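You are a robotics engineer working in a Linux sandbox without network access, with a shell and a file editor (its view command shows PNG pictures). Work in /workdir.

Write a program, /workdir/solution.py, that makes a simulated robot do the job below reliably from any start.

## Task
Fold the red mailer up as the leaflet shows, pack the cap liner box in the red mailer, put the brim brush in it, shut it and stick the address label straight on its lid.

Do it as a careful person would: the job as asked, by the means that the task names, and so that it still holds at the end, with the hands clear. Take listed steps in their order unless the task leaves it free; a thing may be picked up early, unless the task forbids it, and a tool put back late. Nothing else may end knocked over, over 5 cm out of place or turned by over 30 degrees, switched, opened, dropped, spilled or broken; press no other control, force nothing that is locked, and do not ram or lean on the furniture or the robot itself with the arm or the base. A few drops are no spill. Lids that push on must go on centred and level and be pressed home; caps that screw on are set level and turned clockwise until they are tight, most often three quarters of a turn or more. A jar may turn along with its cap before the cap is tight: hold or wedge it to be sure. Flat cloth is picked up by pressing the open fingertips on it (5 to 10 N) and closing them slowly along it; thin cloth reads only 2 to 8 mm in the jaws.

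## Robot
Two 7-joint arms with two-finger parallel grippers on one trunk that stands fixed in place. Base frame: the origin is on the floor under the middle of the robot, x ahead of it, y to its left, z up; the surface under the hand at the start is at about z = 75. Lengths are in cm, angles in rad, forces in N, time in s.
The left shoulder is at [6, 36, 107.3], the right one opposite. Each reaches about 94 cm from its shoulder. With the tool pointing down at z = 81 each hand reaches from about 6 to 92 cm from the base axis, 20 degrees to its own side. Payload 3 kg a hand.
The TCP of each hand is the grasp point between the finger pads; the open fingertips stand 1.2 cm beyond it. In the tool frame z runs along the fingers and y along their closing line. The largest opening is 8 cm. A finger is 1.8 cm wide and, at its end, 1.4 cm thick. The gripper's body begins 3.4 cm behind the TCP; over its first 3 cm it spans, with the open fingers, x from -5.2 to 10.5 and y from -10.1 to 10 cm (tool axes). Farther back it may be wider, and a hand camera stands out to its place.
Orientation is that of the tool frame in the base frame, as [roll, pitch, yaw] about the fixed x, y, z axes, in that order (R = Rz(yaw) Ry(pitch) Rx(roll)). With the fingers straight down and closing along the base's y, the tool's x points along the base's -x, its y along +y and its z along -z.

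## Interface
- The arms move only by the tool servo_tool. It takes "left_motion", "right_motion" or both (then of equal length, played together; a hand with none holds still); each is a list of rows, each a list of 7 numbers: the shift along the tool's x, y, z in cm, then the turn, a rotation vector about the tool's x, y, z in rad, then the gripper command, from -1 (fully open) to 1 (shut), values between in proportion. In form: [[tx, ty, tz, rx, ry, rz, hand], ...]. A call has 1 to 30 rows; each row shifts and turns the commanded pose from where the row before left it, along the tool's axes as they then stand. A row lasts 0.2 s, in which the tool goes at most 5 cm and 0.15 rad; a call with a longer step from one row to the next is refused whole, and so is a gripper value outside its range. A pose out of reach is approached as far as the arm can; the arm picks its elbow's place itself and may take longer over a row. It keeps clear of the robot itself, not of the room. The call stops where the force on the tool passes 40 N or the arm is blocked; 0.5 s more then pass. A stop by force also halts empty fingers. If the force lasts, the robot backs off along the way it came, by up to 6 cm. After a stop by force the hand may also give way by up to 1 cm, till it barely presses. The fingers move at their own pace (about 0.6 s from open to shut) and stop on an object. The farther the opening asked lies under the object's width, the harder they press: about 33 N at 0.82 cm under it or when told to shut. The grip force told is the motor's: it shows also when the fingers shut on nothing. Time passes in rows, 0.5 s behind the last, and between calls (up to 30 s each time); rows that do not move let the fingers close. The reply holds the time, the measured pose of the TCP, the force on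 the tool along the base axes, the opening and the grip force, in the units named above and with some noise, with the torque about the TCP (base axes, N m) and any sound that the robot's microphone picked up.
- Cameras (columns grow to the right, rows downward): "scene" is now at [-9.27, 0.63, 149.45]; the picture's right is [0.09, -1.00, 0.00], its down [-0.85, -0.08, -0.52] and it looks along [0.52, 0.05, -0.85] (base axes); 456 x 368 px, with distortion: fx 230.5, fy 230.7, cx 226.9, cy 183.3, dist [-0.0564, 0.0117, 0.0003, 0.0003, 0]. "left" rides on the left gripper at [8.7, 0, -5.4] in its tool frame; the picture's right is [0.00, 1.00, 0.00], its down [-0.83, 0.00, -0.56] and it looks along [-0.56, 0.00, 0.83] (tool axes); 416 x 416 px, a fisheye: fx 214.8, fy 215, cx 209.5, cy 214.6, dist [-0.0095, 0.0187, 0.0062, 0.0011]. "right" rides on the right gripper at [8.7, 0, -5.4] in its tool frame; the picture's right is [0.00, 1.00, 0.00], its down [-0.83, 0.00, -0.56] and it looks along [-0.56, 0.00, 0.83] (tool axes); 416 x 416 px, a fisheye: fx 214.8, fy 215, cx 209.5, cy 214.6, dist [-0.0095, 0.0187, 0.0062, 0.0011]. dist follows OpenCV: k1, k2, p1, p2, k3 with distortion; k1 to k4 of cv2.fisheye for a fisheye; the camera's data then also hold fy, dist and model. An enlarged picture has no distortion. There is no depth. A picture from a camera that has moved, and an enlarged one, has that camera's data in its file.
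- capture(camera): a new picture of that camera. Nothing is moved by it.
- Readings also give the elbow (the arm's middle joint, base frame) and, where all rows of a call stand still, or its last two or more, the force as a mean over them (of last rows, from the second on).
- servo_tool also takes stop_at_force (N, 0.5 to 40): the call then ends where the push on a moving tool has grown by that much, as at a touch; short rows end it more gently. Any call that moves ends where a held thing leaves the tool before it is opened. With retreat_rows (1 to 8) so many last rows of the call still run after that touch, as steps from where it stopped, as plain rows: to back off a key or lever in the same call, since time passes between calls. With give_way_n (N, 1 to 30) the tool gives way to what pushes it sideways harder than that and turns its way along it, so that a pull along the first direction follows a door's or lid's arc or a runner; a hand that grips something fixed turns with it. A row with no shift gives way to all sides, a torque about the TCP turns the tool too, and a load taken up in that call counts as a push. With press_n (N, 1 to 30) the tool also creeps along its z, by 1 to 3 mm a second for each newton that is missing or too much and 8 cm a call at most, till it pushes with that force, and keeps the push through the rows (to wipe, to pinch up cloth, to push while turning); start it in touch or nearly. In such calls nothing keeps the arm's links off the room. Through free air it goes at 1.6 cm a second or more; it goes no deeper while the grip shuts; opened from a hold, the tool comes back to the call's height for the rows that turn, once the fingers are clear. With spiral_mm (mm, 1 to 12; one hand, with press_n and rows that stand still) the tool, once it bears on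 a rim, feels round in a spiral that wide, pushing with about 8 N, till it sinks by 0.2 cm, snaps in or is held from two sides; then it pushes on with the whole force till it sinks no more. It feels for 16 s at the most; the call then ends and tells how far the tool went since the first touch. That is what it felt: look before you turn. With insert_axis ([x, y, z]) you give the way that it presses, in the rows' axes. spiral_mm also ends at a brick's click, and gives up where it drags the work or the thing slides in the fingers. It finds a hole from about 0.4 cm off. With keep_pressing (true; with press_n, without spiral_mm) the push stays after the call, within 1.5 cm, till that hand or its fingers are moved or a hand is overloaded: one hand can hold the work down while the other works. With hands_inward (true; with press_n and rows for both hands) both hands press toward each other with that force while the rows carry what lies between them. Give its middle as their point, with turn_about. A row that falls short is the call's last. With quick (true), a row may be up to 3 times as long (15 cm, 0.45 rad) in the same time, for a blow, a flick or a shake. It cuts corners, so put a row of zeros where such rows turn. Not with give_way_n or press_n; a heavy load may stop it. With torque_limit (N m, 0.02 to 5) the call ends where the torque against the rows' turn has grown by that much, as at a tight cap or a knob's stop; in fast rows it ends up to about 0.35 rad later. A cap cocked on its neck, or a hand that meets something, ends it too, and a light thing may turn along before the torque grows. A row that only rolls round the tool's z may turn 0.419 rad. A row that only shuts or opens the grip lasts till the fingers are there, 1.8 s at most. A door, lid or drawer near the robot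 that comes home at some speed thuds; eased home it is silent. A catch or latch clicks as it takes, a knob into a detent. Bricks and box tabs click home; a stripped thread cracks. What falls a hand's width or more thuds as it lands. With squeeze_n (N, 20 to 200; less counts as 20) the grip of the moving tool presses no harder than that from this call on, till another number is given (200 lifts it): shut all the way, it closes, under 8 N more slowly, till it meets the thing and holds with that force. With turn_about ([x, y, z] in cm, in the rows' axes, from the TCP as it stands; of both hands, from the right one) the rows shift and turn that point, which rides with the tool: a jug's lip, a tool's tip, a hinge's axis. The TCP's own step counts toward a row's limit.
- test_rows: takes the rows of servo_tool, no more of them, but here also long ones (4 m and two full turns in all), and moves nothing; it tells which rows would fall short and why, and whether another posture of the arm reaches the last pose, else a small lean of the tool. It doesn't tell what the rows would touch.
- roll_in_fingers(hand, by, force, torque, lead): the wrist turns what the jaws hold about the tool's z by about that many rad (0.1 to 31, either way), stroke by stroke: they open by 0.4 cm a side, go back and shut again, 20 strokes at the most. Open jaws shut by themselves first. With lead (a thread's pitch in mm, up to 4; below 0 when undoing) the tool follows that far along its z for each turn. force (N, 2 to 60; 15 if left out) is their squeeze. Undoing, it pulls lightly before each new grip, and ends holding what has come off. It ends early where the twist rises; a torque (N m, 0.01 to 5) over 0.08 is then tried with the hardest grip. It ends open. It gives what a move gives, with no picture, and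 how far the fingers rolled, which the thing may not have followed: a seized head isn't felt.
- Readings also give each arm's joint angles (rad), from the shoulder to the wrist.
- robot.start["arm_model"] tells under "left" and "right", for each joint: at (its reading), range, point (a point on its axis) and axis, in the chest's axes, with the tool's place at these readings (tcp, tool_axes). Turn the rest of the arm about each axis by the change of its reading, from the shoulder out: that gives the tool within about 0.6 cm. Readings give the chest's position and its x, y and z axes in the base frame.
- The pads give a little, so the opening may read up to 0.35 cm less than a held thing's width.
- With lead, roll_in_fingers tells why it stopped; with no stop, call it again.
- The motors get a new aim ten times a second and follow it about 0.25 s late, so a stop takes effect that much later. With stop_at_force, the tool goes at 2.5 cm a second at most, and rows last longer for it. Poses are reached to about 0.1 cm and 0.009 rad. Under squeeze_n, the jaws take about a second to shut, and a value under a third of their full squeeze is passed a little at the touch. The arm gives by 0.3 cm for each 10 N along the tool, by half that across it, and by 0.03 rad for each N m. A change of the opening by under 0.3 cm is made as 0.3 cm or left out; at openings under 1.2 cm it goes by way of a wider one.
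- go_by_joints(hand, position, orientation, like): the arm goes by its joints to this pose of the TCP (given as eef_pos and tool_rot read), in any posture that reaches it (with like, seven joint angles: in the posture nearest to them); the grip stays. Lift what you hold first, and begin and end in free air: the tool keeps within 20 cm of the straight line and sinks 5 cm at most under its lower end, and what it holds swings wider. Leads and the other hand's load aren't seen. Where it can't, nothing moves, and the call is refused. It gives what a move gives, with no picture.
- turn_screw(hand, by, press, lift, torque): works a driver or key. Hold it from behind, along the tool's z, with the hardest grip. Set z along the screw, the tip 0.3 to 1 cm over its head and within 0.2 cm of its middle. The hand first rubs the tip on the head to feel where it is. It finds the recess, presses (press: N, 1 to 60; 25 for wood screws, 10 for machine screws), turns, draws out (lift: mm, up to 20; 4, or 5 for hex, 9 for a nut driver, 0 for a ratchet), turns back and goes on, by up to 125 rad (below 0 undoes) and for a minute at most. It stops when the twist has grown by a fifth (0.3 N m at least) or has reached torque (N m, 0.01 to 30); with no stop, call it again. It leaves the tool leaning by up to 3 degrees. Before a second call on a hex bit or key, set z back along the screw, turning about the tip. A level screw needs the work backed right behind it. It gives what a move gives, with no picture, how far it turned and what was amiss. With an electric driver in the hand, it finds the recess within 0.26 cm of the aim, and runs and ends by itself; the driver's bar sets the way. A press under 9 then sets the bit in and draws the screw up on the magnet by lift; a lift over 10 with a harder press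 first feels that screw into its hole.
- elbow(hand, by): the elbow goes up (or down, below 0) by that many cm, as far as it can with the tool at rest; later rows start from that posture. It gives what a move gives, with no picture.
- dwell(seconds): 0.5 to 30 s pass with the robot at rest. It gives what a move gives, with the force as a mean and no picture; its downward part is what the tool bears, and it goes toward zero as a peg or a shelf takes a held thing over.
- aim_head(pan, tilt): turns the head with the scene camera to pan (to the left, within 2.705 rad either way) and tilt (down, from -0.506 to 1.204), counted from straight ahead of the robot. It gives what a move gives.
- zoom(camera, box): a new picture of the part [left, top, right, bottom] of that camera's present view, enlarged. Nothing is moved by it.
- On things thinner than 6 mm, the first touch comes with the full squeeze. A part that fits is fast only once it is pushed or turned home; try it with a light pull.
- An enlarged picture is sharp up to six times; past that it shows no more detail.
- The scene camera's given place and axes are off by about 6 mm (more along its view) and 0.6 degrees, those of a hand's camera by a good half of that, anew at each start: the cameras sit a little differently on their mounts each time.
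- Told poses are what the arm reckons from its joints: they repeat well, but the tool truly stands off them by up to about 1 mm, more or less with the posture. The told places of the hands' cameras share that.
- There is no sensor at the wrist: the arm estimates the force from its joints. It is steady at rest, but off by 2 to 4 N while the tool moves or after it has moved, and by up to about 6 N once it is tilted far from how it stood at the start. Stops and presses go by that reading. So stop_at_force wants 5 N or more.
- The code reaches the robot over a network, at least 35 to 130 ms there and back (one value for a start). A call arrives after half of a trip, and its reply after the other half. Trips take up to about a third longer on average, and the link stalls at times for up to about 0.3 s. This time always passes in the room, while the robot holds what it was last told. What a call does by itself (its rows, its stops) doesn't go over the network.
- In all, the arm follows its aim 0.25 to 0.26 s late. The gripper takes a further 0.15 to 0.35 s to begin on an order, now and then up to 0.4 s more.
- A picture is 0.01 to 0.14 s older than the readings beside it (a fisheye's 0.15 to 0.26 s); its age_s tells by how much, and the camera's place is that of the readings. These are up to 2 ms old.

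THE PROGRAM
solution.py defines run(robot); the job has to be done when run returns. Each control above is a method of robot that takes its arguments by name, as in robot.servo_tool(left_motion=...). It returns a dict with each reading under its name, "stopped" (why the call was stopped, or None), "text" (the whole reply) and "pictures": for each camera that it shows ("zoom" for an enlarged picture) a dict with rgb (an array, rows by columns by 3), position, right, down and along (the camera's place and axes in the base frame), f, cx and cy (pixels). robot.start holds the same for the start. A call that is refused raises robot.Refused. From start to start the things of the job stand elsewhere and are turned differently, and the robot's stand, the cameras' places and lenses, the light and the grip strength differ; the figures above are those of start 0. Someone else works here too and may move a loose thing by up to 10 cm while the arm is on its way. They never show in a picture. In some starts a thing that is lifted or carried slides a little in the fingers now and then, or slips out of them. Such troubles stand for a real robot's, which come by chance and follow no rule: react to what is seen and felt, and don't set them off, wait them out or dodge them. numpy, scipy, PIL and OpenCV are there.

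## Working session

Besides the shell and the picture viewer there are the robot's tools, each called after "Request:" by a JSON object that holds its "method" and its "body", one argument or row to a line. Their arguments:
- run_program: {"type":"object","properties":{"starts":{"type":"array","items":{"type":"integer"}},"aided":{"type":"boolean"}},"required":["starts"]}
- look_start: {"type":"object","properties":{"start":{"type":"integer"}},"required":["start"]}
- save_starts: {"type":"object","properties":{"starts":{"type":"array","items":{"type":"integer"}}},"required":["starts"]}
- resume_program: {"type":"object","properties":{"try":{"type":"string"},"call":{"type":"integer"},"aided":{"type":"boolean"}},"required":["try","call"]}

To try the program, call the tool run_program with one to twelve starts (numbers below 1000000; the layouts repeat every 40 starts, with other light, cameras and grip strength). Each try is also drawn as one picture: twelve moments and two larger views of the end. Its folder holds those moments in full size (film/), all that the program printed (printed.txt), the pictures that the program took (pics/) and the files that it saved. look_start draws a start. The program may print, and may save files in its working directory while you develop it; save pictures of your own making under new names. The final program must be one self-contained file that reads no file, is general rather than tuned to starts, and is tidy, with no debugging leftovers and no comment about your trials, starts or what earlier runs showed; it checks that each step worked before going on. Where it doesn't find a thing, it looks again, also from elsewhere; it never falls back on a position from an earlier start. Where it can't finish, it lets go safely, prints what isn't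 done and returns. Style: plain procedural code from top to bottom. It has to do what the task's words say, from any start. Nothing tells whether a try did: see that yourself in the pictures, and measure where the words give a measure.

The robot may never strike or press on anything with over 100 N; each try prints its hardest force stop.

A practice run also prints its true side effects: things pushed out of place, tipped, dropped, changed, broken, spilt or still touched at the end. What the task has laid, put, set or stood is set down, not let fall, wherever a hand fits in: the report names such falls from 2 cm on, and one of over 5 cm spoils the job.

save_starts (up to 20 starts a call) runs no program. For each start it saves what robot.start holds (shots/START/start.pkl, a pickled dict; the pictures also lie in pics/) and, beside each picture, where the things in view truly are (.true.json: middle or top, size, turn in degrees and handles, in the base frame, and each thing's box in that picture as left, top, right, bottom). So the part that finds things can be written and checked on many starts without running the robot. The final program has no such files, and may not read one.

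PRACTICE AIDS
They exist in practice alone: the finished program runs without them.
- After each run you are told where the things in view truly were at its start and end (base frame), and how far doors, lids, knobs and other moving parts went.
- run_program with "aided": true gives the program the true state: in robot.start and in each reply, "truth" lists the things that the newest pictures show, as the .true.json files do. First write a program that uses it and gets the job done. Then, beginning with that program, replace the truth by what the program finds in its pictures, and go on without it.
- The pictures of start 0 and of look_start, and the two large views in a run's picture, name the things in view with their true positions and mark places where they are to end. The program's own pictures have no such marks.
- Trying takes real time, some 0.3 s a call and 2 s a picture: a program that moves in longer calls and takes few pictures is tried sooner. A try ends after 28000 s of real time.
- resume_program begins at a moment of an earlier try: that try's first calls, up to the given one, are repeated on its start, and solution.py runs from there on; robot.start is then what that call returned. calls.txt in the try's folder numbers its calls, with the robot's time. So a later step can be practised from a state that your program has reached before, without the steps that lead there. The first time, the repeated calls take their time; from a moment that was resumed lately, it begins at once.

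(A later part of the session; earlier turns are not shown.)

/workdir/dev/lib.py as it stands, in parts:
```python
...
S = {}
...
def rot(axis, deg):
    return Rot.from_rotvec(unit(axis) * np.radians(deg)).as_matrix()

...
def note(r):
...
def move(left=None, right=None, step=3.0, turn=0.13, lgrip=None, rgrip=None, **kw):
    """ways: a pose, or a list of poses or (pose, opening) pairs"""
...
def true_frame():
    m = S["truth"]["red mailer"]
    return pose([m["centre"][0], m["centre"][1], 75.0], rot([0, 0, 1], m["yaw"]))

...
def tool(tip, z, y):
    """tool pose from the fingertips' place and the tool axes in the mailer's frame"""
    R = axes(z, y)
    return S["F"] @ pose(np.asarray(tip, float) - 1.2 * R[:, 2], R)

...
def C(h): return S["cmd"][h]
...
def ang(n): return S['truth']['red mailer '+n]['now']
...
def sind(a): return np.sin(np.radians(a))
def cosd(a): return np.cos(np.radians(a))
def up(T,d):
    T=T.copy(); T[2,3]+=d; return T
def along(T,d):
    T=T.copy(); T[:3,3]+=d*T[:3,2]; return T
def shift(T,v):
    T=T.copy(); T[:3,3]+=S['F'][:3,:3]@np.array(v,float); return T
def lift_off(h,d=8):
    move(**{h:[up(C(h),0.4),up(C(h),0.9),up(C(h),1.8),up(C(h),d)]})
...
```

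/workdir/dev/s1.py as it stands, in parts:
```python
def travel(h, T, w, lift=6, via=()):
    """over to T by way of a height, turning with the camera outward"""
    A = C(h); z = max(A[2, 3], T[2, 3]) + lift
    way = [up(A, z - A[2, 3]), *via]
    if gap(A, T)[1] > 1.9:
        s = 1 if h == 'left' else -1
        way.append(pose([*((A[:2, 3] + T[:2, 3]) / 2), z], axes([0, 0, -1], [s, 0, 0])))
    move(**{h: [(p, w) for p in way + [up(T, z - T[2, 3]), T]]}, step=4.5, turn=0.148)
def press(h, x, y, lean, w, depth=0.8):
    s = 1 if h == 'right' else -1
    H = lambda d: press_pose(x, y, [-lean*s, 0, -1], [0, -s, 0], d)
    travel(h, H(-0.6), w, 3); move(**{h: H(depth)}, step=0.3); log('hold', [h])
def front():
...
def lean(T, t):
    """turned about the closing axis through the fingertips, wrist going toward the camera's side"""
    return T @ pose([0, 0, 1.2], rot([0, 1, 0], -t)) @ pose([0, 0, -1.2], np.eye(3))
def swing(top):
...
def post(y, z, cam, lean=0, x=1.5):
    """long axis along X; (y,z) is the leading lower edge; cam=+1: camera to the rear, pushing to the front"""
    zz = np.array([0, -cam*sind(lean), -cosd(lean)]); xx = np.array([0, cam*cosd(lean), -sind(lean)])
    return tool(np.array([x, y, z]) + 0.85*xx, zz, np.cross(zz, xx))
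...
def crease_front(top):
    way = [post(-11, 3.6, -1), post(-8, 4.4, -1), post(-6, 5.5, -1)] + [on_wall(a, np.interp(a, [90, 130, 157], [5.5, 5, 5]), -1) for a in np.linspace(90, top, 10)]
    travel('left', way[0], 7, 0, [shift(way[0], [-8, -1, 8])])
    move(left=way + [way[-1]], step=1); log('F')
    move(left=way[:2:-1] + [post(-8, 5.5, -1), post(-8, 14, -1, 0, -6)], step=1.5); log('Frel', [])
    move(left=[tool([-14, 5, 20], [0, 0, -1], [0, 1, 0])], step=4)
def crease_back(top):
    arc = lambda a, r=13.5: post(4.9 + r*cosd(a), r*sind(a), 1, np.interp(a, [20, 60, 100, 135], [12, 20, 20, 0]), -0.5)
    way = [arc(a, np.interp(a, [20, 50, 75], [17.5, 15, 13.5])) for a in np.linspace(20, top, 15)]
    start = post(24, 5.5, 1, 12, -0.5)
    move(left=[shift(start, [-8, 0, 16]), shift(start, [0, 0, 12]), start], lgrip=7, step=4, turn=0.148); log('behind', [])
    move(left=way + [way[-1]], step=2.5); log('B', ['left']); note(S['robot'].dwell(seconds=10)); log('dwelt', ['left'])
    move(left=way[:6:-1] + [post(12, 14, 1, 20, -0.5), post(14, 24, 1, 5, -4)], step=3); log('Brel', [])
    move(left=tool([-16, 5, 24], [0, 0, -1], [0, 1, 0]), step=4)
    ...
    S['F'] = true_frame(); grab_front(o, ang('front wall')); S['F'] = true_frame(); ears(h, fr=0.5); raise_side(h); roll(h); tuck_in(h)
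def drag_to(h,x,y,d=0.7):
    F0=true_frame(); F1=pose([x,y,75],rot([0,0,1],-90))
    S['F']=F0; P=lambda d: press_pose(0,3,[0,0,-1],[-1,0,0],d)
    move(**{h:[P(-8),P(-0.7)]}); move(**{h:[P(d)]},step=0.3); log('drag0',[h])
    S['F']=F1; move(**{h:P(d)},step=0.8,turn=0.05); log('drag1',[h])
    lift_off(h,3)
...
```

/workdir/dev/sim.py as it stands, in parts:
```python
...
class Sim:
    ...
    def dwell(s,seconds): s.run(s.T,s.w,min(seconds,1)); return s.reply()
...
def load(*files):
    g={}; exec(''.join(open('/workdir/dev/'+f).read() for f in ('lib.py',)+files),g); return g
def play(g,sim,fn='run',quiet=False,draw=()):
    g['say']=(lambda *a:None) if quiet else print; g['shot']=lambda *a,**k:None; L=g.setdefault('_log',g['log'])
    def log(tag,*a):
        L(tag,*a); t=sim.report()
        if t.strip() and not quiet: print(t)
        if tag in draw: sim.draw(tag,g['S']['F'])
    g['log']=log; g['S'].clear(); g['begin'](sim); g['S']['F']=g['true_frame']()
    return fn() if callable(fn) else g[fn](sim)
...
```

```bash
cd /workdir/dev; python3 - <<'E'
s=open('s1.py').read()
a=s.index('def crease_back'); b=s.index('def drag_to')
s=s[:a]+'''def wait(t): note(S['robot'].dwell(seconds=t))
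def crease_back(top):
    arc = lambda a: post(4.9 + 18.5*cosd(a), 18.5*sind(a), 1, np.interp(a, [20, 60, 100, 135], [12, 20, 20, 0]), -0.5)
    way = [arc(a) for a in np.linspace(30, top, 14)]
    start = post(24.3, 9.3, 1, 12, -0.5)
    move(left=[shift(start, [-8, 0, 13]), shift(start, [0, 0, 8]), start], lgrip=7, step=4, turn=0.148); log('behind', [])
    move(left=way, step=3); log('B', ['left']); wait(4); log('dwelt', ['left'])
    move(left=way[:5:-1] + [post(14, 18, 1, 20, -0.5), post(15, 25, 1, 5, -4)], step=3); log('Brel', [])
    move(left=tool([-16, 5, 24], [0, 0, -1], [0, 1, 0]), step=4)
def at_front(s, a, r=4.1):
    t = 90 - a; T = tool([5*s, -4.9 - r*cosd(a), 0.15 + r*sind(a)], [0, sind(t), -cosd(t)], [0, -s*cosd(t), -s*sind(t)])
    return lean(T, 25)
def grab_front(h, a, to=88, down=0.2):
    s = 1 if h == 'right' else -1
    travel(h, at_front(s, a, 8), 3.5, 3); move(**{h: at_front(s, a)}); move(**{h: [(C(h), 0)]*3})
    move(**{h: [at_front(s, b) for b in np.linspace(a, to, 3)] + [up(at_front(s, to), -down)]}, step=1); log('grab', [h])
def let_go(h):
    move(**{h: [(C(h), 3)]}); move(**{h: along(C(h), -5)})
def finger(s, tip, t, az, w):
    """the inner finger's end at tip; tool leaning out to side s by t, turned toward the front by az, camera on the low side"""
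    d = np.array([s*cosd(az), -sind(az), 0]); across = np.array([s*sind(az), cosd(az), 0])
    return tool(tip + across*(w/2 + 0.7), -d*sind(t) - [0, 0, cosd(t)], [d[1], -d[0], 0]), w
def ears(h, B, F=88, top=128):
    s = 1 if h == 'right' else -1
    def at(a, e, r, z, W):   # e=+1 back ear, -1 front ear
        g = np.interp(a, [0, 90], [1.1, 1.15])
        return rot([1, 0, 0], e*(W - 90)) @ [s*(8 + r*cosd(a) + g*sind(a)), e*(g*cosd(a) - r*sind(a)), z] + [0, e*4.9, 0.15]
    A = np.linspace(-12, top, 11); I = lambda a, v: np.interp(a, [-12, 5, 20, 35, 50, 70, 100, 130], v)
    way = [finger(s, at(a, -1, 3.3, 3.2, F), 5, 90, 4) for a in A]
    travel(h, shift(way[0][0], [2*s, 0, 0]), 4, 4)
    move(**{h: way}, step=1.5); log('front ear', [h]); wait(3)
    move(**{h: [way[-2], way[-3], way[-4], shift(way[-5][0], [3*s, 0, 1])]}, step=1.5); log('rel', [])
    way = [finger(s, at(a, 1, I(a, [3.8, 3.8, 3.8, 3.7, 3.5, 3.3, 3.3, 3.3]), I(a, [4, 4, 4, 4, 3.9, 3.7, 3.4, 3.2]), B), I(a, [40, 39, 36, 33, 29, 25, 22, 20]), I(a, [33, 50, 62, 75, 85, 90, 90, 90]), 8) for a in A]
    move(**{h: [(shift(way[0][0], [3.5*s, -5, 1.5]), 8), shift(way[0][0], [3.5*s, 0, 0.5])]}, step=3)
    move(**{h: way[:5]}, step=1.5); log('ear45', [h])
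    move(**{h: way[5:]}, step=1.5); log('back ear', [h]); wait(3)
    move(**{h: [way[-2], way[-3], way[-4], shift(way[-5][0], [4*s, -1, 1])]}, step=1.5); log('rel', [])
def jaw(s, x, z, w, t=0, y=-1.2, f=1):
    """closing along X, camera to the front, leaning out by t; (x, z): the pad's end of the inner (f=1) or outer (f=-1) finger"""
    u = np.array([s*cosd(t), 0, -sind(t)])
    return tool(np.array([s*x, y, z]) + f*u*w/2, [-s*sind(t), 0, -cosd(t)], -s*u), w
def raise_side(h, lift=5.5):
    s = 1 if h == 'right' else -1; o = 'right' if h == 'left' else 'left'
    P = lambda x, z, t=40, w=8: jaw(s, x, z, w, t, -1.2, -1)
    travel(h, P(23, 4)[0], 8, 4); held = C(o).copy()
    move(**{h: [P(23, 1.25)], o: up(held, lift)}, step=1.2); log('lifted')
    move(**{h: [P(19.9, 1.25)]}, step=1.5); move(**{o: held}, step=1); log('under', [h])
    def Q(a):
        t = np.interp(a, [45, 88], [40, 8]); c = np.interp(a, [12, 45, 70], [1.5, 1.5, 2.2])
        return P(8.32 + 12.75*cosd(a) - c*sind(t), 0.15 + 12.75*sind(a) - c*cosd(t), t, np.interp(a, [45, 88], [8, 4]))
    move(**{h: [Q(a) for a in np.linspace(12, 44, 5)] + [Q(a) for a in np.linspace(52, 84, 5)]}, step=2); log('raised', [h])
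def hold_side(h):
    s = 1 if h == 'right' else -1
    move(**{h: [jaw(s, 9.3, 10.6, 3, 0, -1.2, -1)]}); move(**{h: [jaw(s, 9.2, 10.6, 0, 0, -1.2, -1)]*3}); log('held', [h])
def grab_tuck(h):
    s = 1 if h == 'right' else -1; P = lambda y, z, w, t=0: (tool([3.5*s, y, z], [0, sind(t), -cosd(t)], [0, -s*cosd(t), -s*sind(t)]), w)
    move(**{h: [(shift(C(h), [8*s, 0, 14]), 8), P(10, 24, 8), P(10, 17.5, 8), P(5.5, 18.3, 3), P(4.2, 18.4, 1)]}, step=3); move(**{h: [P(4.2, 18.4, 0, 4)]*3}); move(**{h: up(C(h), -0.1)}); log('tuck', [h])
def roll(h):
    s = 1 if h == 'right' else -1; P = lambda x, z, t=0: jaw(s, x, z, 8, t)
    move(**{h: [jaw(s, 10, 10.6, 3, 5, f=-1), jaw(s, 12, 10.5, 5, 15, f=-1), jaw(s, 16, 11.5, 5, 10, f=-1), jaw(s, 21.5, 11.5, 8, 10)]}, step=2.5); log('rest', [])
    move(**{h: [P(21.5, 6.5, 15), P(18, 7, 15), P(15, 8.3, 10), P(12, 9, 5), P(9, 9.3), P(7, 9.0)]}, step=1.5); log('up', [h])
    move(**{h: [P(5.5, 8.2), P(4.8, 6.5)]}, step=1); log('over', [h])
    P = lambda x, z, w: jaw(s, x, z, w)
    move(**{h: [P(4.6, 5, 7), P(5, 3.6, 5)]}, step=0.7); log('down', [h])
    move(**{h: [P(6, 2.9, 3), P(7, 2.6, 1.7), P(7.3, 2.4, 1.3)]}, step=0.3); log('close', [h])
    move(**{h: [P(7.3, 1.7, 1.3)]}, step=0.3); log('palm', [h])
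def click(h):
    s = 1 if h == 'right' else -1; P = lambda x, z, w: jaw(s, x, z, w)
    move(**{h: [P(7.3, 1.1, 1.3)]*2}, step=0.3); log('press', [h])
    move(**{h: [P(7.65, 1.1, 0.7)]*3}, step=0.3); log('shut', [h])
    move(**{h: [P(7.3, 2.5, 1.4)]}, step=0.5); log('ease', [h])
    move(**{h: [P(6, 2.6, 4), P(6, 12, 4)]}); log('open', [])
def part1():
    front(); swing(104)
def part2():
    S['F'] = true_frame(); press('right', 14.5, 0, 0.36, 7, 0.75); crease_front(139); crease_back(145); lift_off('right', 3)
def part3():
    S['F'] = true_frame(); grab_front('right', ang('front wall')); S['F'] = true_frame(); ears('left', ang('back wall'))
def part4():
    raise_side('left'); hold_side('left'); let_go('right'); log('free', []); grab_tuck('right'); roll('left')
    move(right=[(C('right'), 4)]); move(right=[up(C('right'), 5), shift(C('right'), [8, -10, 2])]); log('untucked', [])
    grab_front('right', 80, 91, 0); click('left')
'''+s[b:]
s=s.replace("step=1); log('F')","step=1); log('F'); wait(6)")
open('s1.py','w').write(s)
E
cat > t1.py <<'E'
from sim import *
g=load('s1.py'); globals().update(g)
try: play(g,Sim(at=(47.5,14,-90),hard=0.57,ang={'front wall':53,'back wall':46}),lambda:(move(left=tool([-17, 18, 24], [0, 0, -1], [0, 1, 0])),part2(),part3(),part4()),draw=('ear45','held','tuck','over','palm','grab'))
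except Halt: pass
E
./ts | cut -c1-170
```

```text
[hold] R tip[14.52, -0.0, 0.58] f[-3.3, -0.0, 26.4] @[47.5, 14.0, 75.2] -90 t0 F=53 B=43 lid=-1 Ri=1
[F] L tip[1.5, -2.15, 3.67] f[-0.3, -3.8, 8.9] w7.0 R tip[14.59, 0.03, 0.58] f[-0.3, 1.7, 26.7] @[47.6, 13.9, 75.2] -90 t0 F=137 B=43 lid=-1 LFe=-2 RFe=-2 Rt=-1 Ri=1
      L+:F=4 L-:F=5  near-2.6(1, 5)
[Frel] @[47.5, 13.9, 75.2] -90 t0 F=78 B=43 lid=-1 Ri=1
      L+:F=4 L-:F=5  near0.6(1, 2)
[behind] @[47.5, 13.9, 75.2] -90 t0 F=78 B=43 lid=-1 Ri=1
[B] L tip[-0.5, -9.39, 10.66] f[-0.4, 0.8, 1.5] @[47.5, 13.9, 75.4] -90 t2 F=78 B=111 lid=48 tuck=7 Rw=-15 Lo=2 Ro=-6 Rt=2 Ri=3
      L+:tuck=3 L-:tuck=1  R.box:Rw=4 near-1.4(1, 5)
[dwelt] L tip[-0.51, -9.39, 10.66] f[-0.4, 0.6, 1.5] @[47.5, 13.9, 75.4] -90 t2 F=78 B=111 lid=48 tuck=7 Rw=-15 Lo=2 Ro=-6 Rt=2 Ri=3
      L+:tuck=2  R.box:Rw=4
[Brel] @[47.5, 13.9, 75.2] -90 t0 F=78 B=63 lid=28 Ri=1
      L+:tuck=2 L-:tuck=1  R.box:Rw=7 near-1.4(1, 5)
[grab] R tip[5.02, -5.06, 4.25] f[-0.4, -0.9, 7.0] @[47.5, 14.0, 75.2] -90 t0 F=88 B=63 lid=28
[front ear] L tip[-9.62, -1.68, 3.5] f[-2.5, 1.1, 1.2] @[47.5, 13.9, 75.2] -90 t0 F=88 B=63 lid=28 LFe=135
      L-:LFe=6    
[rel] @[47.5, 13.9, 75.2] -90 t0 F=88 B=63 lid=28 LFe=77
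      L-:LFe=3  
[ear45] L tip[-16.05, 5.93, 4.46] f[-2.6, -0.4, 1.5] @[47.5, 13.9, 75.2] -90 t0 F=88 B=62 lid=28 LFe=77 LBe=58
      L-:LBe=15     MISSleft1.4
[back ear] L tip[-11.62, 3.42, 4.56] f[-2.4, -0.1, 1.4] @[47.5, 13.9, 75.2] -90 t0 F=88 B=64 lid=27 LFe=77 LBe=121
      L-:LBe=5     near-0.2(5, 5)
[rel] @[47.5, 13.9, 75.2] -90 t0 F=88 B=63 lid=28 LFe=77 LBe=69
      L-:LBe=3     near0.3(5, 5)
[lifted] L tip[-19.94, -1.2, 3.82] f[0.0, -0.0, -0.0] w8.0 R tip[5.0, -5.04, 9.53] f[0.0, 0.1, -0.6] @[47.1, 14.0, 78.6] -90 t22 F=66 B=61 lid=27 LFe=77 LBe=69 Lo=-1 Ro=-
[under] L tip[-16.86, -1.2, 3.82] f[-1.2, 0.0, -0.2] @[47.5, 14.0, 75.3] -90 t1 F=88 B=63 lid=28 LFe=77 LBe=69 Lo=5 Lt=4 Li=3 Ro=1
      L+:Li=1 L+p:Li=2   
[raised] L tip[-7.12, -1.2, 11.11] f[-1.5, 0.2, 0.6] @[47.5, 14.0, 75.2] -90 t1 F=88 B=60 lid=28 LFe=88 LBe=83 Lo=78 Lt=10 Li=8 Ro=1
      L+:Li=2 L+p:Li=2  
[held] L tip[-9.24, -1.19, 10.63] f[-1.9, 0.2, 1.2] @[47.5, 14.0, 75.2] -90 t0 F=88 B=61 lid=28 LFe=89 LBe=85 Lo=81 Lt=5 Li=4
      L+:Li=15 L+p:Li=46 L-:Li=5 L-p:Li=37  
[free] @[47.5, 12.4, 75.7] -90 t3 F=77 B=61 lid=28 LFe=82 LBe=75 Lo=64 Lt=11 Li=11 Ro=2 Rt=1
      L+:Li=4 L+p:Li=46 L-:Li=4 L-p:Li=47   
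[tuck] R tip[3.46, 4.22, 18.33] f[-1.0, 1.4, 1.2] @[47.4, 12.2, 77.2] -90 t6 F=77 B=74 lid=30 tuck=-9 LFe=80 LBe=78 Lo=60 Lt=12 Li=12
      L+:Li=9 L+p:Li=56 L-:Li=6 L-p:Li=54 L.body:Li=31 R+:tuck=6 R+p:tuck=50 R-:tuck=8 R-p:tuck=50 R.body:tuck=31
[rest] @[46.0, 10.7, 76.2] -90 t10 F=78 B=61 lid=25 tuck=-2 LFe=77 LBe=69 Lo=46
      L+:Li=1 L+p:Li=9 L-p:Li=12 L.body:Li=3 R+:tuck=4 R+p:tuck=45 R-p:tuck=46 R.body:tuck=37
[up] L tip[-11.01, -1.2, 9.09] f[-1.0, 0.0, 2.8] @[46.4, 10.3, 76.1] -90 t10 F=77 B=64 lid=23 tuck=-3 LFe=86 LBe=83 Lo=77 Lt=18 Li=14 Ro=-1
      L-:Li=5 L.body:Li=8 R+:tuck=4 R+p:tuck=46 R-:tuck=4 R-p:tuck=44 R.body:tuck=35
[over] L tip[-8.84, -1.1, 7.14] f[-3.7, 5.0, 20.4] @[46.2, 9.9, 75.9] -91 t6 F=78 B=69 lid=22 tuck=-2 LFe=99 LBe=98 Lo=91 Lt=66 Li=8 Ro=-1
      L-:Li=23 L.body:Li=6 R+:tuck=6 R+p:tuck=51 R-:tuck=2 R-p:tuck=52 R.body:tuck=1
  stopped: force
[STOP] L tip[-8.18, -1.11, 6.33] f[-6.4, 4.0, 43.8] w6.96 R tip[3.51, 4.19, 18.12] f[0.9, 0.1, -5.4] @[45.5, 9.1, 75.8] -91 t5 F=78 B=70 lid=24 tuck=-1 LFe=89 LBe=91 Lo=8
      L-:Li=37 L-:Lt=13 R+:tuck=1 R+p:tuck=46 R-:tuck=1 R-p:tuck=46
```

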